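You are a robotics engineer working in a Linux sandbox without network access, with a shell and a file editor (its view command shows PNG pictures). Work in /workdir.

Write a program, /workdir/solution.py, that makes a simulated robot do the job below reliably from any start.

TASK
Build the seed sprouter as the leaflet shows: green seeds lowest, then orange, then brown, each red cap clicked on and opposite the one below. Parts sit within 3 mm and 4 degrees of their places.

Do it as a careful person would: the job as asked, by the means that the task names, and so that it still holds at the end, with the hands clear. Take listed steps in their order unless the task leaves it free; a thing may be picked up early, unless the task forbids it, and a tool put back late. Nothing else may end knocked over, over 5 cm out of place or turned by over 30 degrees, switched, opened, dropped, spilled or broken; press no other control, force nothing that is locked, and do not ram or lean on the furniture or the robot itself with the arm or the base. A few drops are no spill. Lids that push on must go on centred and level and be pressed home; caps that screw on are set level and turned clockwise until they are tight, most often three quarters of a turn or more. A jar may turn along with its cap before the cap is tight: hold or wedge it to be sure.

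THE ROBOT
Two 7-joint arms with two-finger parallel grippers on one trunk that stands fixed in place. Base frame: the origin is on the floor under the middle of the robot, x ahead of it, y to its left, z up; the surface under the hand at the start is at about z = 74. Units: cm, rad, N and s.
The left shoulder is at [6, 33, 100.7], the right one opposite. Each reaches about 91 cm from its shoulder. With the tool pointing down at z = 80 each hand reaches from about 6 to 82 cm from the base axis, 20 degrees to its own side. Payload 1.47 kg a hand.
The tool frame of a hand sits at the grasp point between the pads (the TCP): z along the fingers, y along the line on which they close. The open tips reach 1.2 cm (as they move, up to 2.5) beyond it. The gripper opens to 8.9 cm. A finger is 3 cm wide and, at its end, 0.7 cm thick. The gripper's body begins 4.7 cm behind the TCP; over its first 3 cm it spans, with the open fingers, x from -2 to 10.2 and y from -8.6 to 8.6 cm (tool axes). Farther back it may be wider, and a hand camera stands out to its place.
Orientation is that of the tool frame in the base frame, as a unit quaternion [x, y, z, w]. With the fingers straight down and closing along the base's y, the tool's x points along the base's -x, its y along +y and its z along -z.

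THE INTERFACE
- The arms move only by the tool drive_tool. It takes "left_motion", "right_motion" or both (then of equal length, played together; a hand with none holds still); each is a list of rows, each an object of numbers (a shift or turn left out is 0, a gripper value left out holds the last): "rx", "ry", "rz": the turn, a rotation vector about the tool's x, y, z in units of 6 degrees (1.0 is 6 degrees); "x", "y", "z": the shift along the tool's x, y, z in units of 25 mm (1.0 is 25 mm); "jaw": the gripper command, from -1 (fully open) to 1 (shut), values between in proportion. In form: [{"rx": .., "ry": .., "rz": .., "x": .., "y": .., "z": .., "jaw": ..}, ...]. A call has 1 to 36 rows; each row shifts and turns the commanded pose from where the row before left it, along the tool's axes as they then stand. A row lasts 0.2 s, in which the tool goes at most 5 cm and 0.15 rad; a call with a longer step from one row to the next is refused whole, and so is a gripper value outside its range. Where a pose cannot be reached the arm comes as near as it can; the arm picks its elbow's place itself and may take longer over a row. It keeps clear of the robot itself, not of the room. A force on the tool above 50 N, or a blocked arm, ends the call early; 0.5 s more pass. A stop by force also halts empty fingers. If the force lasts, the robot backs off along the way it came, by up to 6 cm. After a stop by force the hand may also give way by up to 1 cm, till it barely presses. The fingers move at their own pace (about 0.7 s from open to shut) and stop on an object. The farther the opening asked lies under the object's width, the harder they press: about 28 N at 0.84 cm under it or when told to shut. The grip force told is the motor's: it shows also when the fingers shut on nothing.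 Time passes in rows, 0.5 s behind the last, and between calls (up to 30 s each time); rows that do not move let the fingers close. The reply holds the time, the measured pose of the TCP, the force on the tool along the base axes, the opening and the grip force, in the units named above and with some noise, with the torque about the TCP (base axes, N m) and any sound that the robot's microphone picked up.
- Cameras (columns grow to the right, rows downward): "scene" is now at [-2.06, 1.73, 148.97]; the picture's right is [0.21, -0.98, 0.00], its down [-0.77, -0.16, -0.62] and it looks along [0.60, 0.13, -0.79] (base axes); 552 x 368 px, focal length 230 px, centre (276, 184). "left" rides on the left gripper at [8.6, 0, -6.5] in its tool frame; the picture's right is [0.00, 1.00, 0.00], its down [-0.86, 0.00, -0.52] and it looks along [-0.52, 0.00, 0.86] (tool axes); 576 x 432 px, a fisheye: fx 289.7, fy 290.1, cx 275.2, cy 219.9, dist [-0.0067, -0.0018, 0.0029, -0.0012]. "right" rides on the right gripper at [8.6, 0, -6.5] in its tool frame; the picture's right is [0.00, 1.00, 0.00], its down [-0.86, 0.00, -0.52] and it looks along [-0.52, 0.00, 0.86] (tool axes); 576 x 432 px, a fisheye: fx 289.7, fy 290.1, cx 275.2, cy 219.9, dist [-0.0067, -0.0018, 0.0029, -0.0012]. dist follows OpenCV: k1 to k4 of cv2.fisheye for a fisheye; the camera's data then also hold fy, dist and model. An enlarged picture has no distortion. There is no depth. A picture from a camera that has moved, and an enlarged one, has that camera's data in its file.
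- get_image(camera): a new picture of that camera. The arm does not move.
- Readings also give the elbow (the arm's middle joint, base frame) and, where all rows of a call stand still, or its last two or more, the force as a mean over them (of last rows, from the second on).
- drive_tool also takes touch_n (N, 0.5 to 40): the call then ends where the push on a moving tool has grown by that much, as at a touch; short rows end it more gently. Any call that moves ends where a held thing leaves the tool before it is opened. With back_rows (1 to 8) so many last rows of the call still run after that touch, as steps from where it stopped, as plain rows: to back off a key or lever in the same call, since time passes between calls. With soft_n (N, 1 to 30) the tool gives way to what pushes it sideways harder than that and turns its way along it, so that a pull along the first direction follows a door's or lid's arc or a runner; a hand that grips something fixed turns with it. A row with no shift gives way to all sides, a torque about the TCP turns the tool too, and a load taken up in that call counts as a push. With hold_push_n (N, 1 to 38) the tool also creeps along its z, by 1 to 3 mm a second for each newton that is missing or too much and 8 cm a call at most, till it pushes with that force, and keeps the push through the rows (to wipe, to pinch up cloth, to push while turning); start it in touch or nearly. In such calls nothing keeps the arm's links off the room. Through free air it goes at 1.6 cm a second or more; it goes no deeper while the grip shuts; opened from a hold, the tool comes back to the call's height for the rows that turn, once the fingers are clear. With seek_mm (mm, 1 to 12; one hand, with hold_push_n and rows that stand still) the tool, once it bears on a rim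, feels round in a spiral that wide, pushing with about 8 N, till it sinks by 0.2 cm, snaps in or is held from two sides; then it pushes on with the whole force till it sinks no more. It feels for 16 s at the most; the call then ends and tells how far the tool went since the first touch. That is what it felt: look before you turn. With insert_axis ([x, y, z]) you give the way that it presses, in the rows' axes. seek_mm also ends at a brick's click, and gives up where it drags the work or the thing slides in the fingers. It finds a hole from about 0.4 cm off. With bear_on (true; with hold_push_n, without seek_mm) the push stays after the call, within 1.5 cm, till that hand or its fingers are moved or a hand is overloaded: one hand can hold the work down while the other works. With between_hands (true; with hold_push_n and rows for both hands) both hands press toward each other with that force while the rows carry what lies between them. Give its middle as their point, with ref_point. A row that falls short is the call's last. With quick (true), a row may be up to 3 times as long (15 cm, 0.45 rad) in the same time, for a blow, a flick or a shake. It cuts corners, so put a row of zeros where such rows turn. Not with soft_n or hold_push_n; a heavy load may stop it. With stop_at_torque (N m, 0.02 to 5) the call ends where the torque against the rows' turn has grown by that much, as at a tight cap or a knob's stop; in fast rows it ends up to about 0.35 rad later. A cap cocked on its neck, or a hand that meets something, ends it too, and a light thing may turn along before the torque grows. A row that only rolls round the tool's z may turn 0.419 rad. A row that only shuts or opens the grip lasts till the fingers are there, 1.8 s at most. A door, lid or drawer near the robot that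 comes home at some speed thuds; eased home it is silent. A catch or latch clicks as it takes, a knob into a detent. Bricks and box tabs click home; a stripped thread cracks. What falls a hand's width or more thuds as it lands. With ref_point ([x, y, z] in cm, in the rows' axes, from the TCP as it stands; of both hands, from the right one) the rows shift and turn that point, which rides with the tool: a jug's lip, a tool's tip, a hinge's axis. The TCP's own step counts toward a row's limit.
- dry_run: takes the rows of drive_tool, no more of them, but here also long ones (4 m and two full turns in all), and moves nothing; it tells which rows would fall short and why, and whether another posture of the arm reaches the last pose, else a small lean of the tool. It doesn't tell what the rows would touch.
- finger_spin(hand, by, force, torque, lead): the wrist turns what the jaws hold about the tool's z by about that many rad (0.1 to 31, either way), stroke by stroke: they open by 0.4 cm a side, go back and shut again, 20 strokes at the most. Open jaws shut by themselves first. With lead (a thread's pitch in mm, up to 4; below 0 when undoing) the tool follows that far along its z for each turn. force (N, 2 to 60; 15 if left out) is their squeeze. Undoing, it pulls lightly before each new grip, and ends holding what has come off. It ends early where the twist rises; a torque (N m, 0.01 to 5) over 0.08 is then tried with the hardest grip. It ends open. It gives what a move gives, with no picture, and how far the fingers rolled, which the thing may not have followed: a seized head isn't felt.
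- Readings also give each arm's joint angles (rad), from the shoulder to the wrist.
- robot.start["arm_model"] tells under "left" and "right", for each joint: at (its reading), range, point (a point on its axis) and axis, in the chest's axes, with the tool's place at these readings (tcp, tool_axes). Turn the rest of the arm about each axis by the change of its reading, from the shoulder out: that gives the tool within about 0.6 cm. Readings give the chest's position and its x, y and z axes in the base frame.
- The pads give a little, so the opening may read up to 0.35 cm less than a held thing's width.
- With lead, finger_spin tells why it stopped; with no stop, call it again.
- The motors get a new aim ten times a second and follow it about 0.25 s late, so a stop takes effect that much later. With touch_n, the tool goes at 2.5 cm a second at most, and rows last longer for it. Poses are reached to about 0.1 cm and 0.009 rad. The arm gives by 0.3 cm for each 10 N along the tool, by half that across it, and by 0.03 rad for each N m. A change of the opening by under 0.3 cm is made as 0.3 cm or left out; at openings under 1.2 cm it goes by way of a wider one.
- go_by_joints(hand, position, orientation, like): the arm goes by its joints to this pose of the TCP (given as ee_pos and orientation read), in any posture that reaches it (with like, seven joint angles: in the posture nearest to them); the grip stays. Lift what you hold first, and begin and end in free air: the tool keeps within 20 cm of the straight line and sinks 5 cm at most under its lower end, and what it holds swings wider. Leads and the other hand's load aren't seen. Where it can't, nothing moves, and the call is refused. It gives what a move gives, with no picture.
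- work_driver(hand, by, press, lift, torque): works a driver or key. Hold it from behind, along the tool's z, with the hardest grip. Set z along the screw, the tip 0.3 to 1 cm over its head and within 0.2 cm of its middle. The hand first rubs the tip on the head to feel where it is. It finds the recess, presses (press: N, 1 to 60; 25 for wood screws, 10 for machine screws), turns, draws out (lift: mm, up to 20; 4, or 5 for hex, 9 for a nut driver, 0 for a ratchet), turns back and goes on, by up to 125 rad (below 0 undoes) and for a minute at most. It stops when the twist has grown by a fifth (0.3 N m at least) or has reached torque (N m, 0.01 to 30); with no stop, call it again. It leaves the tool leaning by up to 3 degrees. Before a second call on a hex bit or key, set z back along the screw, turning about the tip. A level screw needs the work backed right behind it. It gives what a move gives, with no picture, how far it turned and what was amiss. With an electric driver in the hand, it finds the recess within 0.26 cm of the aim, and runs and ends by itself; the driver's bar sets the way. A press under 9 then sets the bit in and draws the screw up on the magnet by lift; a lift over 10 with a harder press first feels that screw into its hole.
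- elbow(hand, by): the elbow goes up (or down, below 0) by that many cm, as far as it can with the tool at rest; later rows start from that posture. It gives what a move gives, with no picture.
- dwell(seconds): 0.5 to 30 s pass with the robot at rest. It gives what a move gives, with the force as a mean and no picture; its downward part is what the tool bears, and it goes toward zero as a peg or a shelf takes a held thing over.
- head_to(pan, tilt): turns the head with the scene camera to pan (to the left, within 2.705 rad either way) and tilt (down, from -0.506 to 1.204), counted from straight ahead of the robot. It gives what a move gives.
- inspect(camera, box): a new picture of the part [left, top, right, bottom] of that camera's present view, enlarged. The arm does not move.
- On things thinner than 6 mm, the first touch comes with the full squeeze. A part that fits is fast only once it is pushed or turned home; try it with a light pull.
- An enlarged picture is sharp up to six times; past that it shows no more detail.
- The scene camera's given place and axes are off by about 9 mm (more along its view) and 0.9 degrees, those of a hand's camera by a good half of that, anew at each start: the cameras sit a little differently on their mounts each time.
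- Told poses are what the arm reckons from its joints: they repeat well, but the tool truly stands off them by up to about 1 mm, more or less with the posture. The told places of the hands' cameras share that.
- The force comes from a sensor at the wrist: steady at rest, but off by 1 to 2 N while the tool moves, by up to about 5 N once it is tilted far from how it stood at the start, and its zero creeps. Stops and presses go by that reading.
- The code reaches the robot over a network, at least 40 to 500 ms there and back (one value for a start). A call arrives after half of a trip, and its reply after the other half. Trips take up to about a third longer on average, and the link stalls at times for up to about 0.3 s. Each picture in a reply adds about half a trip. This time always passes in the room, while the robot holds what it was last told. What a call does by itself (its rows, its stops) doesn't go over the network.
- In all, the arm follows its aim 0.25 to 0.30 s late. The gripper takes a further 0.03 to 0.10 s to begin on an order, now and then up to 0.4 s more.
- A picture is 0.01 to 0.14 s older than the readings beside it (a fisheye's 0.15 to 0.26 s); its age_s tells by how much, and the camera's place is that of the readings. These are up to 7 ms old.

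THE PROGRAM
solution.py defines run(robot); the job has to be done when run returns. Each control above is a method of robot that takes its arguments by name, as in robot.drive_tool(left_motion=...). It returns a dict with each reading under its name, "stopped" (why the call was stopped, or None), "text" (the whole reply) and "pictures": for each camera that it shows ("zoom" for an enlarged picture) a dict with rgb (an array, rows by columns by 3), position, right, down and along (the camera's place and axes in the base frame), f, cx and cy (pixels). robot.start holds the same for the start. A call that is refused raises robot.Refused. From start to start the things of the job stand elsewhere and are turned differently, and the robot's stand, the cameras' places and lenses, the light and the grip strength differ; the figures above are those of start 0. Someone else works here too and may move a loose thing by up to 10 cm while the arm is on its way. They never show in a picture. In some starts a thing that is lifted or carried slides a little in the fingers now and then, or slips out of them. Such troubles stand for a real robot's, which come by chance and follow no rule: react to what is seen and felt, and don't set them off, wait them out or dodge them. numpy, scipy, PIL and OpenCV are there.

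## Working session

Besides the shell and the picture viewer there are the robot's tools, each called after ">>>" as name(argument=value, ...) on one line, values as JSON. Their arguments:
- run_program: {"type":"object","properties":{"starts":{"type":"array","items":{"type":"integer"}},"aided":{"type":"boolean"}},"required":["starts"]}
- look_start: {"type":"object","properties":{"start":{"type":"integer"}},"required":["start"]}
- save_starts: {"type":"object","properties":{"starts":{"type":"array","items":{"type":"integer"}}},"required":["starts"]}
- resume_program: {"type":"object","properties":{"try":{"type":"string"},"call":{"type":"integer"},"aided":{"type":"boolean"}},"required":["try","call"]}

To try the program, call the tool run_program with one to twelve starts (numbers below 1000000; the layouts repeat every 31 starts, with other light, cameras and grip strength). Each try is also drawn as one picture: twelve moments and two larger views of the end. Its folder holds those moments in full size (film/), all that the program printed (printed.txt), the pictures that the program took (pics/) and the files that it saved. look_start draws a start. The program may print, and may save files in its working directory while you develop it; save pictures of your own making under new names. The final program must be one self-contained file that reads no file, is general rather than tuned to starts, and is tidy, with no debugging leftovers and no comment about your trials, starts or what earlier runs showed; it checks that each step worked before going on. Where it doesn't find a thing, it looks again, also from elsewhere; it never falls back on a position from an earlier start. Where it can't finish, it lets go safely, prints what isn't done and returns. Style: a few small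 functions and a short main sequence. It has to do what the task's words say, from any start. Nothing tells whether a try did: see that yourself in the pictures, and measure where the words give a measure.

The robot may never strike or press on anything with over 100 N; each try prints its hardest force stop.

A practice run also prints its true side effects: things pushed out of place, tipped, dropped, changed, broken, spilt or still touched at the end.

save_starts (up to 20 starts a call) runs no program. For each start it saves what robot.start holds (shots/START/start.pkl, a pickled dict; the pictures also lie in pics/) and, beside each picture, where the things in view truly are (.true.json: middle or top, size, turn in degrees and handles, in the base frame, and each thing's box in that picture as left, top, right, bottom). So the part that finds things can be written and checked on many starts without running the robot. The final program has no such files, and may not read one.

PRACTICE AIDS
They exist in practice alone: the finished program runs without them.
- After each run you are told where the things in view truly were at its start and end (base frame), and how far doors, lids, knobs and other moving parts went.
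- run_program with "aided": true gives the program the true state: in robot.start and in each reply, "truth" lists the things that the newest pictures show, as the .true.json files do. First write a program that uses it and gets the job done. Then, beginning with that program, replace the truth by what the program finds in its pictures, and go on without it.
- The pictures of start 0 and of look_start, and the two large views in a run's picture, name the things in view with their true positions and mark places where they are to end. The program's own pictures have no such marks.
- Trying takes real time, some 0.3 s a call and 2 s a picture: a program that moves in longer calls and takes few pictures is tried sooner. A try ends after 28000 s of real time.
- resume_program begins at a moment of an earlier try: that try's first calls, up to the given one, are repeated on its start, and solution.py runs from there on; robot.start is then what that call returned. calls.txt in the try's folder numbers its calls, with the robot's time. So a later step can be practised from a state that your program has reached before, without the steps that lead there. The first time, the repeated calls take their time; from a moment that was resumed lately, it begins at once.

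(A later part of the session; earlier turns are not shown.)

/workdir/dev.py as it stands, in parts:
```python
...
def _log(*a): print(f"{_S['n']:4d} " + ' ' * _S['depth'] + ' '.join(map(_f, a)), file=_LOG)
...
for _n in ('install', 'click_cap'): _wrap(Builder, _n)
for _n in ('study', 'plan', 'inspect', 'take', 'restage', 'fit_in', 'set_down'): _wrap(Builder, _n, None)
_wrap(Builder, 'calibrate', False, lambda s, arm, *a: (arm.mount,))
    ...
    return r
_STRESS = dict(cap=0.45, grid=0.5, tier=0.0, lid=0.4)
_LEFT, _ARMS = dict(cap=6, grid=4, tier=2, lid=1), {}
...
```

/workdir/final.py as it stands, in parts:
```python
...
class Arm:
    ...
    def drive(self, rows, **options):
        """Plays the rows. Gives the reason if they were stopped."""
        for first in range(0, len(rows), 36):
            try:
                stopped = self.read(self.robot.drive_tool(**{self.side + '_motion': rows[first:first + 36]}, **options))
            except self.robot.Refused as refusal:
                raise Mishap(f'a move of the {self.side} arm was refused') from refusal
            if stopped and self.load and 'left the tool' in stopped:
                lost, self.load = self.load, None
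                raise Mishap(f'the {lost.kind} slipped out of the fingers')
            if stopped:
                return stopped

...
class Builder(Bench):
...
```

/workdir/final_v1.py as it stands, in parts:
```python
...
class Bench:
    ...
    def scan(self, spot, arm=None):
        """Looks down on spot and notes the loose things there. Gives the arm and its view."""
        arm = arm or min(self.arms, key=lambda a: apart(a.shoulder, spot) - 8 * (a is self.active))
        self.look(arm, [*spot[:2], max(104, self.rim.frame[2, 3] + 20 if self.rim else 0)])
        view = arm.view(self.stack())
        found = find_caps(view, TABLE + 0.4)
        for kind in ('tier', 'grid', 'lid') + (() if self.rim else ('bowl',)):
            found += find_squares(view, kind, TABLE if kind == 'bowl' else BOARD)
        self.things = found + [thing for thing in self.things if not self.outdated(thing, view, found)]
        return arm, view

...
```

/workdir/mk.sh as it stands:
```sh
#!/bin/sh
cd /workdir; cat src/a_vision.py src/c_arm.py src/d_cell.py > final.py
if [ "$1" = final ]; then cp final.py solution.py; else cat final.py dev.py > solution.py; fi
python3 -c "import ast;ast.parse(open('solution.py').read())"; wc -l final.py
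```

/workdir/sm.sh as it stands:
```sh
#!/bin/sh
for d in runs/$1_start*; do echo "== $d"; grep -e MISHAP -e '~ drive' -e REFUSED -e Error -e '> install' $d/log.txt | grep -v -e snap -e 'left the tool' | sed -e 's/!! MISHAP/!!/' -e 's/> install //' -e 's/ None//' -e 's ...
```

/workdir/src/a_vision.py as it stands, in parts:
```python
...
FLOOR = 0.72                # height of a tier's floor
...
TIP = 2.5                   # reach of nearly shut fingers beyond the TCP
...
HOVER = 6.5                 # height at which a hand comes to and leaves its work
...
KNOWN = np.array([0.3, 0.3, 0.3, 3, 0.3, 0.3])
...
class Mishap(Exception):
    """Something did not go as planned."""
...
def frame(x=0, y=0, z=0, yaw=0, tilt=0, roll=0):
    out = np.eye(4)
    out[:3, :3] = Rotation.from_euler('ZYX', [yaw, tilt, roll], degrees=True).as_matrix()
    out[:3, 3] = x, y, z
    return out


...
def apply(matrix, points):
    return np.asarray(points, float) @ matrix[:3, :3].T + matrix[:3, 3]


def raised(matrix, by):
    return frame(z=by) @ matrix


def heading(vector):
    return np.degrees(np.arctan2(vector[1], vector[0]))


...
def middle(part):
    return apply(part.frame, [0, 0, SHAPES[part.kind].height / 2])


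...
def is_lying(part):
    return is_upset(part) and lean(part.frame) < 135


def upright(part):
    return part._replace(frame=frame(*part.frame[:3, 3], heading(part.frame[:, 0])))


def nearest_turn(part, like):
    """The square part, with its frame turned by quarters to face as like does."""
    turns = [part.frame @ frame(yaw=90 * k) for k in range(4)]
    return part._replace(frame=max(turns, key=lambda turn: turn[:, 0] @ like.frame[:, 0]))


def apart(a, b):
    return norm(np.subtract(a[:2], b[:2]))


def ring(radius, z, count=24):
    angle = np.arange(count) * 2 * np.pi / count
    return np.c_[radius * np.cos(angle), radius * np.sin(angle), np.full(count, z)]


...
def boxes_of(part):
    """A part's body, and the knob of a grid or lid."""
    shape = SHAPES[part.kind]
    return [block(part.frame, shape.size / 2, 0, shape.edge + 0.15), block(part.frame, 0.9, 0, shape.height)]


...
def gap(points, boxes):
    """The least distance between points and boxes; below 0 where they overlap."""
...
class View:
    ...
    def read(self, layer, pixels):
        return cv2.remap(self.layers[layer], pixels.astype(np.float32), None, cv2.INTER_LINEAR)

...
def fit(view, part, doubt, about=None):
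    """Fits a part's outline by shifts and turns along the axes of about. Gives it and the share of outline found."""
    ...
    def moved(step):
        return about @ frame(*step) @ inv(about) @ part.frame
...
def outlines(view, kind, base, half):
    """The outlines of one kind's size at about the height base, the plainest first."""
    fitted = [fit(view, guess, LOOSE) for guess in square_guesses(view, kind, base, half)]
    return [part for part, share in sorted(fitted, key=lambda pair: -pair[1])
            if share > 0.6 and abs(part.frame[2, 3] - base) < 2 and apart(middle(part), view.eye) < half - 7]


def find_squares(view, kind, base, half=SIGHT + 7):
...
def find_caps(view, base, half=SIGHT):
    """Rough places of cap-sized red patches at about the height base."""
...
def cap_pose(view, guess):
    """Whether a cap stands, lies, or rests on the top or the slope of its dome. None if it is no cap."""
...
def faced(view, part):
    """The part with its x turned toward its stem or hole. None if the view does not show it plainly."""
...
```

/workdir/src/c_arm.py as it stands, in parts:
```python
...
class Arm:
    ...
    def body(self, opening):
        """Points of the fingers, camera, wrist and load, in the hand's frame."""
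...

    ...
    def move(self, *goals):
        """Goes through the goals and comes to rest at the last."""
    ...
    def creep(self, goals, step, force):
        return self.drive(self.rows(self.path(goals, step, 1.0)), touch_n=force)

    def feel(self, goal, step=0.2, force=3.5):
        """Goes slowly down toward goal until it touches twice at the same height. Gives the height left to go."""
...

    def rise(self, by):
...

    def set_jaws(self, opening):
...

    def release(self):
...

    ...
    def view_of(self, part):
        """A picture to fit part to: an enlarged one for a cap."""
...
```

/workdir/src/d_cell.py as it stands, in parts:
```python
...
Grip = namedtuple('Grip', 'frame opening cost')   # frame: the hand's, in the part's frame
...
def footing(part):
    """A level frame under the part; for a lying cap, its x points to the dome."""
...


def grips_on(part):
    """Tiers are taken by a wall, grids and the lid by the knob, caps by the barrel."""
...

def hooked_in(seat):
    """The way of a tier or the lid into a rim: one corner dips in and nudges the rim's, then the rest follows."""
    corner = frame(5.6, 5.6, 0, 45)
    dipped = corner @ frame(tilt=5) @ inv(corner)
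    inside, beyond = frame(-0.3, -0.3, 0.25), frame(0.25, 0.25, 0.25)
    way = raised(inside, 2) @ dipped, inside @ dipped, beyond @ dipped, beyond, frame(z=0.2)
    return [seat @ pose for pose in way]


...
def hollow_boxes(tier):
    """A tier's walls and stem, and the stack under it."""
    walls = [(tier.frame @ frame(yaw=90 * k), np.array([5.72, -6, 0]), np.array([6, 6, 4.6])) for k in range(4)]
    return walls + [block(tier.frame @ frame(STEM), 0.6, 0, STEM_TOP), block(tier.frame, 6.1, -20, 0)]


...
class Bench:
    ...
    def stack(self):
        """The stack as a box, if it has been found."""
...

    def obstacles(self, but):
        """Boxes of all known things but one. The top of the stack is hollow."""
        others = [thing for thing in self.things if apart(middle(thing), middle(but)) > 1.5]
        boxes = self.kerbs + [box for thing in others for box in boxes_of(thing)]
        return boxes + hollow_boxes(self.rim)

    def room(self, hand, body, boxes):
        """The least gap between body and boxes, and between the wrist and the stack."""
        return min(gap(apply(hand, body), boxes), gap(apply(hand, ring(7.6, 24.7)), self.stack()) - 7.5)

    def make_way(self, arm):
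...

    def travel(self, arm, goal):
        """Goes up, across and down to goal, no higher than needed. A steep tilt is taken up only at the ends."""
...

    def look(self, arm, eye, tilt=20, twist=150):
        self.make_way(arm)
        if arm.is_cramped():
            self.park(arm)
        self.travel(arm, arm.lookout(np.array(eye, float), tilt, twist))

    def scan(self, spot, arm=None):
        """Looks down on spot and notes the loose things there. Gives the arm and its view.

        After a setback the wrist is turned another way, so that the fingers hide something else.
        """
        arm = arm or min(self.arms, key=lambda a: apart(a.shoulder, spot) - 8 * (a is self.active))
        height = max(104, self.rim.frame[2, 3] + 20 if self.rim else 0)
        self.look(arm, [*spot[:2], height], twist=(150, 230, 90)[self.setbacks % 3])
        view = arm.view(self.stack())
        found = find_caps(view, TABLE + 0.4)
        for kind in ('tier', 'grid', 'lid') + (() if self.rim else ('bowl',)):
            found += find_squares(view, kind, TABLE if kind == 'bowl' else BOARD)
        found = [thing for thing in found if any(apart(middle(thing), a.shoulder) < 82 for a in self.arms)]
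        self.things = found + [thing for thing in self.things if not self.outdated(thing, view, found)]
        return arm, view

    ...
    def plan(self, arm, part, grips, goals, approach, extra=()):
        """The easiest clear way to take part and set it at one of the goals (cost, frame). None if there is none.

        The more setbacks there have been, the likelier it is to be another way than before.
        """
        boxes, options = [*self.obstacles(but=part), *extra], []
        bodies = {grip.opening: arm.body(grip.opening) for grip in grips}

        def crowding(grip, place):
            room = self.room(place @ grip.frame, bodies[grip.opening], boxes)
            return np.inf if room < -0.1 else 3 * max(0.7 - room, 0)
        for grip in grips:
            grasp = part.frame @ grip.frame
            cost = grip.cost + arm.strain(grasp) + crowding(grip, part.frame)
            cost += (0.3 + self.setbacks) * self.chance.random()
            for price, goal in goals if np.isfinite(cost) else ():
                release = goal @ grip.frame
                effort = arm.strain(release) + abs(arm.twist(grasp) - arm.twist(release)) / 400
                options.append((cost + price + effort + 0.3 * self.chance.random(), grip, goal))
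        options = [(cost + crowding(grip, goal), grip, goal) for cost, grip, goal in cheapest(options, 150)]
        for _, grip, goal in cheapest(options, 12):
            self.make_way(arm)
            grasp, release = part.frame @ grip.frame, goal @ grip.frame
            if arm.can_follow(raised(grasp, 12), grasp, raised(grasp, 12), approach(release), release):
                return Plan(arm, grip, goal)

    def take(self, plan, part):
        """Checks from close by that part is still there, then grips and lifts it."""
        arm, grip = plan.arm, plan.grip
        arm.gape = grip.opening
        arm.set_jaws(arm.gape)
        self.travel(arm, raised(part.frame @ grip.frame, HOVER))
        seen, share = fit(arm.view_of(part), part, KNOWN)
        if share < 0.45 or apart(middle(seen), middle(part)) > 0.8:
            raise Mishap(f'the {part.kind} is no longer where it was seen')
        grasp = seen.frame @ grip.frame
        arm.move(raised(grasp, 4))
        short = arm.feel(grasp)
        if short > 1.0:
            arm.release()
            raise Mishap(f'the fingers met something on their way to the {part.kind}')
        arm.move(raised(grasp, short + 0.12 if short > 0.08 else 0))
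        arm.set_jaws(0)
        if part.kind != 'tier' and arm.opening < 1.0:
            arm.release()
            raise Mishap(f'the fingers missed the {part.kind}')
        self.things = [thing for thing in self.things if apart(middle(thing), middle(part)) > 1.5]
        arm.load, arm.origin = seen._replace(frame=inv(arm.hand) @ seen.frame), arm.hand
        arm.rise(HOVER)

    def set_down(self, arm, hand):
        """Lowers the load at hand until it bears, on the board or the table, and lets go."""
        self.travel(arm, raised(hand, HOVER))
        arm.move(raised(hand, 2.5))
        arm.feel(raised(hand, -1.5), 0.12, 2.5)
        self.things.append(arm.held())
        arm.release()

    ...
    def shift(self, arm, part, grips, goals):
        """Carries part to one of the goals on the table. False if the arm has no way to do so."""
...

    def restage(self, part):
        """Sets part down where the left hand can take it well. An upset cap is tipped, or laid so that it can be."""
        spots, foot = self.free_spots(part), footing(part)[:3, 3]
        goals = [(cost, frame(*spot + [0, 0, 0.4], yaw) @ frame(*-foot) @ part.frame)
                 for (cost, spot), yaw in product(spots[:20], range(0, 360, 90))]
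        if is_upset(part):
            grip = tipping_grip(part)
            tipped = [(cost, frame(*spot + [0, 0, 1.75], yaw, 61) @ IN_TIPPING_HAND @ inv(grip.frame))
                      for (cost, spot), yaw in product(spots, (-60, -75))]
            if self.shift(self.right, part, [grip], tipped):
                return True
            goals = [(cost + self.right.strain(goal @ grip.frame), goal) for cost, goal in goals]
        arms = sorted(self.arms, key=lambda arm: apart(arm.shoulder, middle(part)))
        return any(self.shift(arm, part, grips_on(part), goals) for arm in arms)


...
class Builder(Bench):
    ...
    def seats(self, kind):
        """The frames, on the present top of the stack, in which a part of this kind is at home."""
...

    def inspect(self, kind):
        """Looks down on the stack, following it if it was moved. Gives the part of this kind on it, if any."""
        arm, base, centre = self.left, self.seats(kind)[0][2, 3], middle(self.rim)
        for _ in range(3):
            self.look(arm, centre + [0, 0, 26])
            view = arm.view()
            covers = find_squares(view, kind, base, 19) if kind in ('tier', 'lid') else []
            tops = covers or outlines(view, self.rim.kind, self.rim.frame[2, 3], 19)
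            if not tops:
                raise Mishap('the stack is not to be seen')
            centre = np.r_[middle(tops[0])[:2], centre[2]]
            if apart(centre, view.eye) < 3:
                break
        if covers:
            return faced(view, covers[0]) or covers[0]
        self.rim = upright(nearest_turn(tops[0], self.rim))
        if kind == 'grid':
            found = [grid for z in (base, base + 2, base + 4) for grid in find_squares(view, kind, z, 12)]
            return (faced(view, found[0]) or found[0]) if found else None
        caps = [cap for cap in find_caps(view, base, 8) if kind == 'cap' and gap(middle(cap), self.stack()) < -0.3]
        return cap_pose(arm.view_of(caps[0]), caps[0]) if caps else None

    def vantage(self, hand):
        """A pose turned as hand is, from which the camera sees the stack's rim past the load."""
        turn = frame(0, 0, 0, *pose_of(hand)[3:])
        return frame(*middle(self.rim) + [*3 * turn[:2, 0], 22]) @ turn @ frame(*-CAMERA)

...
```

```bash
cd /workdir; ./sm.sh 016 900 | sed 's/slipped out of the fingers/slip/g'; grep -v -e press -e ' low ' runs/016_start14/log.txt | awk '($1>=125 && $1<=165)' | cut -c1-150; grep -v -e press -e ' low ' runs/016_start37/log.txt | awk '($1>=110 && $1<=215)' | grep -v scan | cut -c1-150
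```

```text
== runs/016_start14
 56 tier; 79 cap; 149 grid green; 162 !! fit_in the grid slip; 165 !! inspect the stack is not to be seen; 168 !! inspect the stack is not to be seen; 171 !! inspect the stack is not to be seen; 174 !! inspect the stack is not to be seen; 177 !! inspect the stack is not to be seen; 180 !! inspect the stack is not to be seen; 183 !! inspect the stack is not to be seen; 186 !! inspect the stack is not to be seen; 189 !! inspect the stack is not to be seen; 192 !! inspect the stack is not to be seen; 195 !! inspect the stack is not to be seen; 198 !! inspect the stack is not to be seen; 201 !! inspect the stack is not to be seen; 204 !! inspect the stack is not to be seen; 207 !! inspect the stack is not to be seen; 210 !! inspect the stack is not to be seen; 213 !! inspect the stack is not to be seen; 216 !! inspect the stack is not to be seen; 219 !! inspect the stac

== runs/016_start33
 57 tier; 81 cap; 174 grid green; 197 tier; 209 !! take the fingers met something on their way to the tier; 239 cap; 259 !! set_down the cap slip; 284 !! set_down the cap slip; 309 !! set_down the cap slip; 335 !! set_down the cap slip; 410 !! fit_in the cap slip; 512 grid orange; 535 tier; 559 cap; 603 !! take the cap slip; 683 grid brown; 732 lid;

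== runs/016_start34
 50 tier; 73 cap; 114 !! fit_in the cap slip; 161 grid green; 184 tier; 207 cap; 224 !! fit_in the cap slip; 240 !! take the fingers met something on their way to the cap; 255 !! take the fingers met something on their way to the cap; 271 !! take the fingers met something on their way to the cap; 286 !! take the fingers met something on their way to the cap; 301 !! take the fingers met something on their way to the cap; 316 !! take the fingers met something on their way to the cap; 331 !! take the fingers met something on their way to the cap; 346 !! take the fingers met something on their way to the cap; 415 !! fit_in the cap slip; 465 grid orange; 489 tier; 547 cap; 615 grid brown; 632 !! set_down the grid slip; 662 lid;

== runs/016_start36
 7 !! calibrate no grid or lid is to be seen; 59 tier; 82 cap; 148 !! take the fingers missed the cap; 195 grid green; 207 !! take the grid slip; 226 !! fit_in the grid slip; 256 tier; 279 cap; 297 !! take the cap slip; 373 !! fit_in the cap slip; 474 grid orange; 500 tier; 560 cap; 578 !! set_down the cap slip; 627 !! set_down the cap slip; 653 !! set_down the cap slip; 705 !! set_down the cap slip; 785 grid brown; 834 lid;

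== runs/016_start37
 50 tier; 73 cap; 143 !! fit_in the cap slip; 165 !! take the fingers met something on their way to the cap; 188 !! take the fingers met something on their way to the cap; 211 !! take the fingers met something on their way to the cap; 234 !! take the fingers met something on their way to the cap; 257 !! take the fingers met something on their way to the cap; 280 !! take the fingers met something on their way to the cap; 304 !! take the fingers met something on their way to the cap; 327 !! take the fingers met something on their way to the cap; 350 !! take the fingers met something on their way to the cap; 373 !! take the fingers met something on their way to the cap; 396 !! take the fingers met something on their way to the cap; 419 !! take the fingers met something on their way to the cap; 444 !! take the fingers met something on their way to the cap; 467 !! take t

== runs/016_start38
 57 tier; 80 cap; 121 !! fit_in the cap slip; 168 !! fit_in the cap slip; 244 grid green; 267 tier; 292 cap; 365 grid orange; 388 tier; 412 cap; 458 grid brown; 477 !! take the grid slip; 526 !! fit_in the grid slip; 545 !! fit_in the grid slip; 574 lid;

== runs/016_start46
 57 tier; 80 cap; 99 !! take the fingers missed the cap; 179 grid green; 202 tier; 225 cap; 272 !! set_down the cap slip; 349 !! fit_in the cap slip; 399 !! take the cap slip; 479 grid orange; 502 tier; 525 cap; 597 grid brown; 623 lid; 636 !! fit_in the lid slip;

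== runs/016_start9
 58 tier; 82 cap; 151 grid green; 210 tier; 233 cap; 301 grid orange; 324 tier; 355 cap; 454 grid brown; 477 lid;

 127   < feel [59.6 11.7 81.1 74.6  0.6 -0.5] 0.14 = 0.91 off [ 0.04 -0.04] F [ 0.3 -0.2 -0.4]
 133  < inspect = cap(59.64 11.67 79.79 | -100.6 4.6 0.0) err[ 0.04  0.07 -0.21] -31.6 tt0
 133  > click_cap
 138   < feel [59.7 11.6 83.2 75.2  0.   0. ] 0.14 = 0.48 off [ 0.1 -0. ] F [ 0.3 -0.5  0.1]
 144   ~ drive_tool None heard: snap
 149  < inspect = cap(59.67 11.68 79.78 | -101.0 4.6 0.0) err[ 0.07  0.08 -0.02] -32.0 tt0
 149 > install grid green
 152   < scan [51.66 -6.79 76.11] = (left, view) go69,-9 gg52,-7 c44,-35 c56,-25 gb69,-27 l65,29 t67,44 t47,41
 152  < study = grid:green(51.72 -6.80 76.05 | 92.5 -0.2 0.2) err[ 0.12  0.   -0.05] 0.5 tt0
 153  < plan = left grip[ 0.  -0.   3.3  0.   0.   0. ] goal[58.9  8.3 78.6 75.2  0.   0. ]
 156   fit KNOWN grid:green(51.69 -6.73 76.09 | 92.4 -0.1 0.2) err[ 0.09  0.07 -0.01] 0.4 tt0 share 1.00 step [-0.03  0.07  0.04 -0.11  0.02 -0.05]
 158   < feel [51.7 -6.7 78.1 92.4 -0.1  0.2] = -0.00 off [-0.02 -0.01] F [ 0.4 -0.4 -0.4]
 162   ~ TESTDROP grid [59.87, 14.14, 93.86]
 162   !! MISHAP fit_in the grid slipped out of the fingers
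 165   !! MISHAP inspect the stack is not to be seen
 112    fit KNOWN cap(38.75 1.02 74.90 | 60.5 89.0 0.0) err[0.15 0.02 0.  ] -0.5 tt89 share 1.00 step [ 0.14 -0.07  0.06  0.2   0.01 -0.02]
 114    < feel [  39.2    1.7   76.9 -119.5  -15.     0. ] = 0.02 off [0.   0.02] F [ 0.7 -0.3  0.9]
 121    < feel [ 39.6  -7.9  75.5 -60.   61.    0. ] 0.12 2.50 = 1.16 off [-0.02  0.12] F [0.4 0.1 0.2]
 123  < restage = True
 127  < inspect = None
 132  < study = cap(38.99 -6.76 75.58 | 109.3 0.0 0.0) err[0.19 0.04 0.38] -38.7 tt0
 134  < plan = left grip[  0.   -0.    3.2 150.    0.    0. ] goal[ 57.6  20.3  78.6 -58.3   0.    0. ]
 137   fit KNOWN cap(38.83 -6.80 75.27 | 118.5 0.0 0.0) err[ 0.03 -0.    0.07] -29.5 tt0 share 0.97 step [-0.16 -0.05 -0.31  0.25 -0.02 -0.04]
 139   < feel [ 38.8  -6.8  77.3 150.1   0.    0. ] = 0.08 off [0.01 0.02] F [-0.1 -0.1 -0.2]
 143   ~ drive_tool stopped in row 12 (left hand): the held thing left the tool heard: thud
 143   !! MISHAP fit_in the cap slipped out of the fingers
 146  < inspect = None
 153  < study = cap(47.75 22.16 74.75 | -83.8 88.6 0.0) err[ 0.05 -0.04 -0.15] 5.2 tt88
 153  < plan = None
 158   < plan = right grip[ -1.9   0.    2.1 180.   73.6   0. ] goal[ 41.    3.6  74.6 105.   12.6   0. ]
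 161    fit KNOWN cap(47.82 22.21 74.89 | -83.8 88.6 0.0) err[ 0.12  0.01 -0.01] 5.2 tt88 share 0.93 step [0.07 0.05 0.14 0.05 0.01 0.03]
 163    < feel [ 47.9  21.4  76.8  96.2 -15.    0. ] = 3.84 off [0.03 0.02] F [-0.2 -0.3  0.2]
 165    !! MISHAP take the fingers met something on their way to the cap
 169  < inspect = None
 176  < study = cap(47.75 22.27 74.72 | -83.9 88.6 0.0) err[ 0.05  0.07 -0.18] 5.1 tt88
 176  < plan = None
 181   < plan = right grip[ -1.9   0.    2.1 179.9  73.6   0. ] goal[ 38.9   0.7  74.6 105.1  12.6   0. ]
 184    fit KNOWN cap(47.83 22.25 74.88 | -83.7 88.7 0.0) err[ 0.13  0.05 -0.02] 5.3 tt88 share 0.96 step [ 0.08 -0.02  0.16  0.13  0.01  0.04]
 186    < feel [ 47.9  21.4  76.8  96.3 -15.    0. ] = 3.84 off [-0.05 -0.02] F [ 0.3 -0.2  0.5]
 188    !! MISHAP take the fingers met something on their way to the cap
 192  < inspect = None
 199  < study = cap(47.71 22.23 74.74 | -83.9 88.6 0.0) err[ 0.01  0.03 -0.16] 5.1 tt88
 199  < plan = None
 204   < plan = right grip[ -1.9   0.    2.1 179.9  73.6   0. ] goal[ 36.4  -1.7  74.6 120.1  12.6   0. ]
 207    fit KNOWN cap(47.83 22.24 74.85 | -83.8 88.7 0.0) err[ 0.13  0.04 -0.05] 5.2 tt88 share 0.94 step [0.13 0.01 0.11 0.1  0.01 0.03]
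 209    < feel [ 47.9  21.4  76.8  96.2 -15.    0. ] = 3.84 off [-0.03  0.06] F [-0.6 -0.5  0.7]
 211    !! MISHAP take the fingers met something on their way to the cap
 215  < inspect = None
```

```bash
cd /workdir && sl(){ grep -v -e press -e ' low ' runs/$1/log.txt | awk -v a=$2 -v b=$3 '($1>=a && $1<=b)' | cut -c1-165; echo; }; sl 016_start33 197 209; sl 016_start34 224 240; sl 016_start36 133 160;  sl 016_start46 80 112
```

```text
 197  < inspect = grid:green(64.00 18.03 79.88 | -91.6 -0.2 -0.1) err[-0.   -0.07 -0.02] 0.4 tt0
 197 > install tier None
 200   < scan [47.74 50.4  76.7 ] = (left, view) t48,50 c57,-17 go67,-1 gb68,-17 t63,52 l65,37
 200  < study = tier(47.95 50.40 77.13 | -84.0 -0.2 0.1) err[0.05 0.   0.03] -0.0 tt0
 201  < plan = left grip[ 0.   5.9  5.  -0.   0.   0. ] goal[64.  18.  81.9 88.6  0.   0. ]
 204   fit KNOWN tier(47.90 50.35 77.09 | -84.0 -0.1 0.1) err[-0.   -0.05 -0.01] 0.0 tt0 share 0.58 step [-0.05 -0.06 -0.04  0.05 -0.01  0.09]
 207   < feel [ 53.7  51.   79.8 -84.   -0.1   0.1] = 2.10 off [0.04 0.  ] F [0.1 1.  1.1]
 209   !! MISHAP take the fingers met something on their way to the tier

 224   ~ TESTDROP cap [60.92, 26.14, 92.37]
 224   !! MISHAP fit_in the cap slipped out of the fingers
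 228  < inspect = cap(54.19 29.20 82.65 | 119.0 89.4 0.0) err[-0.01  0.   -0.85] 5.0 tt88
 228  < plan = None
 231   < scan (44, 4) = (left, view) c56,-10 l72,45 go74,11 gb78,-8
 231   < plan = None
 232   < plan = left grip[ -1.8   0.    1.2  -0.  -89.4   0. ] goal[ 41.1  -1.6  75.3 121.5  89.4   2.6]
 235    fit KNOWN cap(54.25 29.22 83.43 | 118.9 89.4 0.0) err[ 0.05  0.02 -0.07] 4.9 tt88 share 0.94 step [ 0.06  0.02  0.78 -0.08 -0.01 -0.01]
 238    < feel [ 54.2  29.2  85.3 118.9   0.   -0. ] = 3.71 off [ 0.07 -0.02] F [-0.5  0.3  0.1]
 240    !! MISHAP take the fingers met something on their way to the cap

 134  < inspect = None
 137   < scan [40.84  8.61 75.34] = (left, view) c49,-6 c41,8 gg59,13 c68,-0 go74,13 t54,60 l71,46
 138  < study = cap(41.04 8.17 75.59 | 75.5 0.0 0.0) err[0.04 0.07 0.39] -33.5 tt0
 139  < plan = left grip[ 0.  -0.   3.2 90.   0.   0. ] goal[62.7 31.4 78.7 -0.3  0.   0. ]
 142   fit KNOWN cap(41.07 8.14 75.29 | 78.3 0.1 0.0) err[0.07 0.04 0.09] -30.7 tt0 share 0.99 step [ 0.03 -0.03 -0.3   0.31  0.01 -0.04]
 144   < feel [41.1  8.1 77.3 90.6  0.1  0. ] = 0.00 off [ 0.02 -0.01] F [ 0.1 -0.1  0. ]
 148   !! MISHAP take the fingers missed the cap
 151  < inspect = None
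 154  < scan (41.04, 8.14) = (left, view) c49,-5 c41,0 gg59,13 c68,-0 go74,13 t54,60 l71,46
 157   < scan [41.06  0.43 75.6 ] = (left, view) c49,-6 c41,1 gg59,13 c68,-0 go74,13 t54,60 l71,46
 158  < study = cap(41.00 0.45 75.56 | -42.2 0.0 0.0) err[ 0.1  -0.05  0.36] 28.8 tt0
 159  < plan = left grip[  0.    0.    3.2 120.    0.    0. ] goal[ 62.7  31.4  78.7 -30.3   0.    0. ]

  80  < inspect = tier(56.22 18.11 80.13 | -88.3 -0.1 0.2) err[ 0.12  0.01 -0.07] -0.3 tt0
  80 > install cap None
  82    ~ joints [0.19, -0.721, -0.438, 2.381, -0.29, 1.436, -1.155]
  85   < scan [51.12 -9.89 75.6 ] = (right, view) c54,-20 c52,-10 c59,-9 gb68,-13 gg48,2 go67,-0 t54,50 l69,35 t72,54
  86  < study = cap(51.59 -10.50 75.74 | 95.2 89.2 0.0) err[ 0.09 -0.1   0.04] 0.2 tt90
  86  < plan = None
  89   < scan (44, 4) = (right, view) c59,-9 go67,-0 gg48,2 c54,-20 c52,-10 gb68,-13 t54,50 l69,35 t72,54
  90   < plan = right grip[ -1.9   0.    2.1 180.   74.2  -0. ] goal[ 36.3   0.5  74.6 120.   13.2   0. ]
  93    fit KNOWN cap(51.57 -10.42 75.65 | 95.2 89.2 0.0) err[ 0.07 -0.02 -0.05] 0.2 tt90 share 1.00 step [-0.02  0.08 -0.09 -0.    0.   -0.01]
  95    < feel [ 51.5  -9.6  77.6 -84.8 -15.   -0. ] = 0.01 off [ 0.02 -0.04] F [-0.1  0.3  0.2]
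  99    !! MISHAP take the fingers missed the cap
 103  < inspect = None
 107  < scan (51.44, -9.58) = (right, view) c54,-20 c50,-17 c59,-8 go67,-0 gg48,2 gb68,-13 t54,50 l69,35 t72,54
 110   < scan [ 49.89 -16.54  75.6 ] = (right, view) c54,-20 c50,-16 c59,-8 gg48,2 gb68,-13 gg67,-3 t54,50 l69,35 t72,54
 111  < study = cap(49.87 -16.41 75.81 | 72.0 89.1 0.0) err[-0.03 -0.11  0.11] 0.0 tt90
 111  < plan = None
```

```bash
cd /workdir && grep -v -e press -e ' low ' runs/016_start33/log.txt | awk '($1>=209 && $1<=225)' | cut -c1-140; python3 - <<'E'
def sub(path, old, new):
    s=open(path).read()
    assert s.count(old)==1,(path,old,s.count(old))
    open(path,'w').write(s.replace(old,new))
def between(path,a,b,new):
    s=open(path).read(); i=s.index(a); j=s.index(b,i); open(path,'w').write(s[:i]+new+s[j:])
A,C,D='src/a_vision.py','src/c_arm.py','src/d_cell.py'
sub(D,'''    """A tier's walls and stem, and the stack under it."""
    walls = [(tier.frame @ frame(yaw=90 * k), np.array([5.72, -6, 0]), np.array([6, 6, 4.6])) for k in range(4)]
''','''    """What bounds the room in a tier: its walls and all beyond them, its stem and the stack under it."""
    walls = [(tier.frame @ frame(yaw=90 * k), np.array([5.72, -15, 0]), np.array([15, 15, 4.6])) for k in range(4)]
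''')
between(D,"    def obstacles(self","    def room(self",'''    def obstacles(self, but, place):
        """Boxes of all known things but one. The stack is hollow for a hand that works at a place within it."""
        others = [thing for thing in self.things if apart(middle(thing), middle(but)) > 1.5]
        within = abs(inv(self.rim.frame) @ place)[:2, 3].max() < 6
        boxes = self.kerbs + [box for thing in others for box in boxes_of(thing)]
        return boxes + (hollow_boxes(self.rim) if within else self.stack())

''')
sub(D,"""        boxes, options = [*self.obstacles(but=part), *extra], []
        bodies = {grip.opening: arm.body(grip.opening) for grip in grips}
""","""        bodies, options = {grip.opening: arm.body(grip.opening) for grip in grips}, []
""")
sub(D,"bodies[grip.opening], boxes)","bodies[grip.opening], [*self.obstacles(part, place), *extra])")
sub(D,"""    def look(self, arm, eye, tilt=20, twist=150):
        self.make_way(arm)
""",'''    def look(self, arm, eye, tilt=20, twist=None):
        """Brings the camera to eye. After a setback the wrist is turned anew, so the fingers hide something else."""
        twist = twist or (150, 230, 90)[self.setbacks % 3]
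        self.make_way(arm)
''')
sub(D,'''        """Looks down on spot and notes the loose things there. Gives the arm and its view.

        After a setback the wrist is turned another way, so that the fingers hide something else.
        """
''','''        """Looks down on spot and notes the loose things there. Gives the arm and its view."""
''')
sub(D,"""        height = max(104, self.rim.frame[2, 3] + 20 if self.rim else 0)
        self.look(arm, [*spot[:2], height], twist=(150, 230, 90)[self.setbacks % 3])
""","""        self.look(arm, [*spot[:2], max(104, self.rim.frame[2, 3] + 20 if self.rim else 0)])
""")
between(D,"    def take(self","    def set_down(self",'''    def reach(self, plan, part):
        """Checks from close by that part is still there and feels its way down to it. Gives the part as now seen."""
        arm = plan.arm
        arm.gape = plan.grip.opening
        arm.set_jaws(arm.gape)
        self.travel(arm, raised(part.frame @ plan.grip.frame, HOVER))
        seen, share = fit(arm.view_of(part), part, KNOWN)
        if share < 0.45 or apart(middle(seen), middle(part)) > 0.8:
            raise Mishap(f'the {part.kind} is no longer where it was seen')
        arm.move(raised(seen.frame @ plan.grip.frame, 4))
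        if arm.feel(seen.frame @ plan.grip.frame) > 1.0:
            arm.release()
            raise Mishap(f'the fingers met something on their way to the {part.kind}')
        return seen

    def take(self, plan, part):
        arm, seen = plan.arm, self.reach(plan, part)
        grasp = seen.frame @ plan.grip.frame
        short = arm.hand[2, 3] - grasp[2, 3]
        arm.move(raised(grasp, short + 0.12 if short > 0.08 else 0))
        arm.set_jaws(0)
        if part.kind != 'tier' and arm.opening < 1.0:
            arm.release()
            raise Mishap(f'the fingers missed the {part.kind}')
        self.things = [thing for thing in self.things if apart(middle(thing), middle(part)) > 1.5]
        arm.load, arm.origin = seen._replace(frame=inv(arm.hand) @ seen.frame), arm.hand
        arm.rise(HOVER)

''')
sub(D,'''    def restage(self, part):''','''    def rake(self, arm, cap):
        """Draws a cap that is hemmed in toward open ground, with the shut fingers lightly on top of it."""
        boxes = self.obstacles(cap, cap.frame)
        way = max(ring(1.5, 0), key=lambda way: gap(middle(cap) + 2 * way + [0, 0, 2], boxes))
        plan = self.plan(arm, cap, touches_on(cap, way, heading(self.rim.frame[:, 0])),
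                         [(0, frame(*way) @ cap.frame)], lambda hand: raised(hand, 8))
        if plan:
            self.reach(plan, cap)
            arm.creep([raised(arm.hand, -0.1), frame(*way[:2], -0.1) @ arm.hand], 0.15, 12)
            arm.rise(HOVER)
        return bool(plan)

    def restage(self, part):''')
sub(D,"""        return any(self.shift(arm, part, grips_on(part), goals) for arm in arms)
""","""        return (any(self.shift(arm, part, grips_on(part), goals) for arm in arms)
                or part.kind == 'cap' and any(self.rake(arm, part) for arm in arms))
""")
sub(D,'''def hooked_in(seat):''','''def touches_on(cap, way, square):
    """Poses of the shut fingers on top of a cap, best with their tips reaching far behind it as seen along way."""
    top, touches = footing(cap)[:3, 3] + [0, 0, (1.8 if is_lying(cap) else 2.4) - 0.4], []
    for yaw, tilt, x, y in product(range(0, 360, 45), (0, 20), (-1, -0.5, 0, 0.5, 1), (-0.5, 0, 0.5)):
        tips = frame(*top, square + yaw) @ frame(x, y)
        behind = (top - apply(tips, list(product((-1.5, 1.5), (-0.7, 0.7), [0])))) @ way
        hand = tips @ frame(z=1.5 * np.sin(np.radians(tilt)), tilt=tilt) @ frame(z=TIP)
        touches.append(Grip(inv(cap.frame) @ hand, 0, tilt / 12 - behind.max()))
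    return touches


def hooked_in(seat):''')
between(D,"    def inspect(self","    def vantage(self",'''    def inspect(self, kind):
        """Looks down on the stack, following it if it was moved. Gives the part of this kind on it, if any."""
        base, centre = self.seats(kind)[0][2, 3], middle(self.rim)
        levels, half = {'cap': ((), 0), 'grid': ((0, 2, 4), 14)}.get(kind, ((0,), 19))
        for _ in range(3):
            self.look(self.left, [*centre[:2], middle(self.rim)[2] + 26])
            view = self.left.view()
            found = [part for level in levels for part in find_squares(view, kind, base + level, half)]
            rims = [] if found and kind != 'grid' else outlines(view, self.rim.kind, self.rim.frame[2, 3], 19)
            if not rims + found:
                raise Mishap('the stack is not to be seen')
            centre = middle((rims + found)[0])
            if apart(centre, view.eye) < 3:
                break
        self.rim = upright(nearest_turn(rims[0], self.rim)) if rims else self.rim
        if kind == 'cap':
            return self.cap_in_tier(view)
        return (faced(view, found[0]) or found[0]) if found else None

    def cap_in_tier(self, view):
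        floor = self.rim.frame[2, 3] + FLOOR
        hints = [hint for hint in find_caps(view, floor, 10) if gap(middle(hint), self.stack()) < -0.3]
        cap = cap_pose(self.left.view_of(hints[0]), hints[0]) if hints else None
        return cap and cap._replace(frame=raised(cap.frame, floor - footing(cap)[2, 3]))

''')
E
./mk.sh; sed -n 1,400p runs/016_start34/calls.txt | grep -n -i 'jaw' | sed -n 1,3p | cut -c1-200; wc -l runs/016_start34/calls.txt; sed -n 222,226p runs/016_start34/calls.txt | cut -c1-200
```

```text
 209   !! MISHAP take the fingers met something on their way to the tier
 212  < inspect = None
 215  < scan (53.78, 51.01) = (left, view) t50,47 t64,52 l65,37 c57,-17 go67,-1 gb68,-17
 218   < scan [50.18 47.38 77.13] = (left, view) t50,47 t63,52 l65,37 c57,-17 go67,-1 gb68,-17
 218  < study = tier(50.20 47.37 77.10 | -83.9 0.2 0.3) err[ 0.   -0.03  0.  ] 0.1 tt0
 219  < plan = left grip[-0.  -5.9  5.  -0.   0.   0. ] goal[64.  18.  81.8 88.6  0.   0. ]
 222   fit KNOWN tier(50.24 47.27 77.11 | -83.8 0.3 0.3) err[ 0.04 -0.13  0.01] 0.2 tt0 share 0.69 step [ 0.04 -0.11  0.01  0.08  0.01  0.04
 224   < feel [ 44.4  46.6  79.8 -83.8   0.3   0.3] = 0.06 off [0.06 0.  ] F [-0.2  0.6  0. ]
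1089 final.py
688 runs/016_start34/calls.txt
222 446.6 s get_image
223 446.9 s inspect
224 449.3 s drive_tool
225 449.5 s dry_run
226 452.5 s drive_tool
```

```bash
cd /workdir && python3 - <<'E'
s=open('dev.py').read()
s=s.replace("for _n in ('study', 'plan', 'inspect', 'take', 'restage', 'fit_in', 'set_down')","""_take = Builder.take
_PLANT = dict(cap=0, grid=0)
def _t(s, plan, part):
    _take(s, plan, part); arm = plan.arm; level = round((s.rim.frame[2, 3] - 77.8) / 4)
    key = (part.kind, level); _PLANT.setdefault(key, _PLANT.get(part.kind, 0))
    if _PLANT[key] > 0 and arm.side == 'left':
        _PLANT[key] -= 1; R = _RNG
        if part.kind == 'cap': at = frame(yaw=90 * R.integers(4)) @ (frame(4.4, R.choice([4.4, 3.8, R.uniform(-4, 4)]), 5.3) if R.random() < 0.7 else frame(7.3, R.uniform(-5, 5), 5.3))
        else: at = frame(*R.uniform(-2.5, 2.5, 2), 7)
        spot = (s.rim.frame @ at)[:3, 3]
        hands = [frame(*spot, R.uniform(0, 360), R.uniform(0, 24)) @ frame(z=3.2) for _ in range(6)]
        s.travel(arm, min(hands, key=arm.strain)); arm.release(); _log('~ PLANTED', part.kind, at[:2, 3])
        raise Mishap('TEST plant')
Builder.take = _t
for _n in ('study', 'plan', 'inspect', 'take', 'restage', 'fit_in', 'set_down', 'rake')""")
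s=s.replace("_STRESS = dict(cap=0.45, grid=0.5, tier=0.0, lid=0.4)","_STRESS = {}\n_PLANT.update(cap=3, grid=2); Builder.ATTEMPTS = 30")
open('dev.py','w').write(s)
E
./mk.sh
```

```text
1089 final.py
```

>>> run_program(starts=[14,37,39,41], aided=true)

```text
start 14: the program ran to its end; ended at 2311 s after 1091 calls; force stops 1, the hardest at 50 N; side effects: none; picture: runs/017_start14/film.png
truly, at the start (base frame, cm): drip bowl middle [58.7, 8.4, 76.2], turned -15.0 degrees; sprouting tier middle [47.5, 41.5, 77.1], turned -81.0 degrees; bean seed grid middle [51.6, -6.8, 76.1], turned 92.0 degrees; sprouting tier middle [46.8, 24.5, 77.1], turned 11.0 degrees; lentil seed grid middle [68.7, -8.8, 76.1], turned -90.0 degrees; sprouting tier middle [67.3, 44.2, 77.1], turned -101.0 degrees; radish seed grid middle [68.6, -27.3, 76.1], turned -73.0 degrees; sprouter lid middle [65.0, 28.6, 76.4], turned -81.0 degrees; siphon cap middle [56.3, -17.4, 75.7], turned -30.0 degrees; siphon cap middle [43.6, -35.2, 74.9], turned -114.0 degrees; siphon cap middle [56.3, -24.2, 76.0], turned -90.0 degrees; tier board middle [56.3, 35.1, 74.4], turned -81.0 degrees; seed board middle [61.0, -16.5, 74.4], turned -90.0 degrees
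truly, at the end (base frame, cm): drip bowl middle [58.8, 8.5, 76.2], turned -14.0 degrees; sprouting tier middle [47.5, 41.5, 77.1], turned -81.0 degrees; bean seed grid middle [58.1, 9.7, 83.2], turned -152.0 degrees; sprouting tier middle [58.8, 8.6, 80.2], turned 76.0 degrees; lentil seed grid middle [68.7, -8.8, 76.1], turned -90.0 degrees; sprouting tier middle [67.3, 44.2, 77.1], turned -101.0 degrees; radish seed grid middle [68.6, -27.3, 76.1], turned -73.0 degrees; sprouter lid middle [65.0, 28.6, 76.4], turned -81.0 degrees; siphon cap middle [59.6, 11.9, 79.8], turned -29.0 degrees; siphon cap middle [43.6, -35.2, 74.9], turned -114.0 degrees; siphon cap middle [56.3, -24.2, 76.0], turned -90.0 degrees; tier board middle [56.3, 35.1, 74.4], turned -81.0 degrees
truly, parts that move: light switch rocker turns from -7 (shut) to 7 (open) degrees: -7 at the start, -7 to -7 on the way, -7 at the end
Stopped, as no grid is to be found where it can be taken. Not done: green grid, tier, cap, orange grid, tier, cap, brown grid, lid
calls 1091 cpu 474

start 37: the program ran to its end; ended at 3101 s after 1440 calls; force stops 0; side effects: none; picture: runs/017_start37/film.png
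truly, at the start (base frame, cm): drip bowl middle [57.4, 23.8, 76.2], turned -178.0 degrees; sprouting tier middle [53.3, 55.2, 77.1], turned -90.0 degrees; bean seed grid middle [52.7, 9.4, 76.1], turned 84.0 degrees; sprouting tier middle [53.3, 39.8, 77.1], turned -90.0 degrees; lentil seed grid middle [68.7, 6.2, 76.1], turned -90.0 degrees; sprouting tier middle [71.2, 56.9, 77.1], turned -55.0 degrees; radish seed grid middle [65.7, -8.7, 76.1], turned 171.0 degrees; sprouter lid middle [68.7, 39.8, 76.4], turned -90.0 degrees; siphon cap middle [43.3, -3.3, 74.9], turned 151.0 degrees; siphon cap middle [49.3, -9.3, 75.7], turned -175.0 degrees; siphon cap middle [56.3, -9.2, 76.0], turned -90.0 degrees; seed board middle [61.0, -1.5, 74.4], turned -90.0 degrees
truly, at the end (base frame, cm): drip bowl middle [57.2, 23.8, 76.2], turned -178.0 degrees; sprouting tier middle [57.2, 23.7, 84.2], turned 92.0 degrees; bean seed grid middle [70.6, 20.0, 75.3], turned -90.0 degrees; sprouting tier middle [57.2, 23.7, 80.2], turned -88.0 degrees; lentil seed grid middle [55.4, 26.1, 87.8], turned 66.0 degrees; sprouting tier middle [71.2, 56.9, 77.1], turned -55.0 degrees; radish seed grid middle [65.7, -8.7, 76.1], turned 171.0 degrees; sprouter lid middle [68.7, 39.8, 76.4], turned -90.0 degrees; siphon cap middle [57.1, 27.1, 83.8], turned -108.0 degrees; tier board middle [61.0, 47.5, 74.4], turned -90.0 degrees
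truly, parts that move: light switch rocker turns from -7 (shut) to 7 (open) degrees: -7 at the start, -7 to -7 on the way, -7 at the end
Stopped, as the fingers met something on their way to the grid. Not done: orange grid, tier, cap, brown grid, lid
calls 1440 cpu 486

start 39: the program ran to its end; ended at 1143 s after 604 calls; force stops 1, the hardest at 50 N; side effects: none; picture: runs/017_start39/film.png
truly, at the start (base frame, cm): drip bowl middle [57.5, 18.0, 76.2], turned -90.0 degrees; sprouting tier middle [53.3, 50.2, 77.1], turned -90.0 degrees; bean seed grid middle [47.6, 2.9, 76.1], turned 128.0 degrees; sprouting tier middle [53.1, 32.0, 77.1], turned 94.0 degrees; lentil seed grid middle [69.9, -1.5, 76.1], turned -91.0 degrees; sprouting tier middle [69.3, 53.6, 77.1], turned 106.0 degrees; radish seed grid middle [72.7, -18.3, 76.1], turned 127.0 degrees; sprouter lid middle [68.7, 34.8, 76.4], turned -90.0 degrees; siphon cap middle [52.5, -12.3, 75.7], turned 171.0 degrees; siphon cap middle [46.6, -20.7, 75.7], turned -161.0 degrees; siphon cap middle [60.3, -12.6, 75.7], turned 113.0 degrees; seed board middle [61.0, -6.5, 74.4], turned -90.0 degrees; tier board middle [61.0, 42.5, 74.4], turned -90.0 degrees
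truly, at the end (base frame, cm): drip bowl middle [57.6, 18.0, 76.2], turned -90.0 degrees; sprouting tier middle [53.3, 50.2, 77.1], turned -90.0 degrees; bean seed grid middle [56.7, 20.9, 83.8], turned 177.0 degrees; sprouting tier middle [57.6, 18.0, 80.2], turned 90.0 degrees; lentil seed grid middle [69.9, -1.5, 76.1], turned -91.0 degrees; sprouting tier middle [69.3, 53.6, 77.1], turned 106.0 degrees; radish seed grid middle [72.7, -18.3, 76.1], turned 127.0 degrees; sprouter lid middle [68.7, 34.8, 76.4], turned -90.0 degrees; siphon cap middle [50.7, -8.9, 76.0], turned 169.0 degrees; siphon cap middle [46.5, -20.3, 75.7], turned 106.0 degrees; siphon cap middle [57.6, 21.4, 79.8], turned -114.0 degrees; tier board middle [61.0, 42.5, 74.4], turned -90.0 degrees
Stopped, as the grid is no longer where it was seen. Not done: green grid, tier, cap, orange grid, tier, cap, brown grid, lid
calls 604 cpu 187

start 41: the program ran to its end; ended at 1987 s after 1017 calls; force stops 0; side effects: none; picture: runs/017_start41/film.png
truly, at the start (base frame, cm): drip bowl middle [57.3, 28.6, 76.2], turned -90.0 degrees; sprouting tier middle [52.9, 61.1, 77.1], turned -89.0 degrees; bean seed grid middle [49.1, 14.2, 76.1], turned 101.0 degrees; sprouting tier middle [48.3, 46.2, 77.1], turned -1.0 degrees; lentil seed grid middle [68.7, 11.2, 76.1], turned -90.0 degrees; sprouting tier middle [72.3, 64.4, 77.1], turned -103.0 degrees; radish seed grid middle [72.7, -7.1, 76.1], turned 10.0 degrees; sprouter lid middle [68.4, 45.8, 76.4], turned -89.0 degrees; siphon cap middle [51.5, 2.0, 75.7], turned -1.0 degrees; siphon cap middle [48.4, -17.6, 74.9], turned -144.0 degrees; siphon cap middle [59.1, -4.1, 75.7], turned 145.0 degrees; seed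 board middle [61.0, 3.5, 74.4], turned -90.0 degrees
truly, at the end (base frame, cm): drip bowl middle [57.6, 28.5, 76.2], turned -89.0 degrees; sprouting tier middle [57.6, 28.3, 85.8], turned 90.0 degrees; bean seed grid middle [53.0, 32.1, 84.0], turned 178.0 degrees; sprouting tier middle [57.6, 28.6, 80.2], turned -90.0 degrees; lentil seed grid middle [68.7, 11.2, 76.1], turned -90.0 degrees; sprouting tier middle [72.3, 64.4, 77.1], turned -103.0 degrees; radish seed grid middle [72.7, -7.1, 76.1], turned 10.0 degrees; sprouter lid middle [68.4, 45.8, 76.4], turned -89.0 degrees; siphon cap middle [57.6, 25.2, 79.8], turned -134.0 degrees; siphon cap middle [48.4, -17.6, 74.9], turned -144.0 degrees; siphon cap middle [40.9, 3.0, 74.9], turned 83.0 degrees; tier board middle [60.7, 53.5, 74.4], turned -89.0 degrees
Stopped, as the stack is not to be seen. Not done: tier, cap, orange grid, tier, cap, brown grid, lid
calls 1017 cpu 274
```

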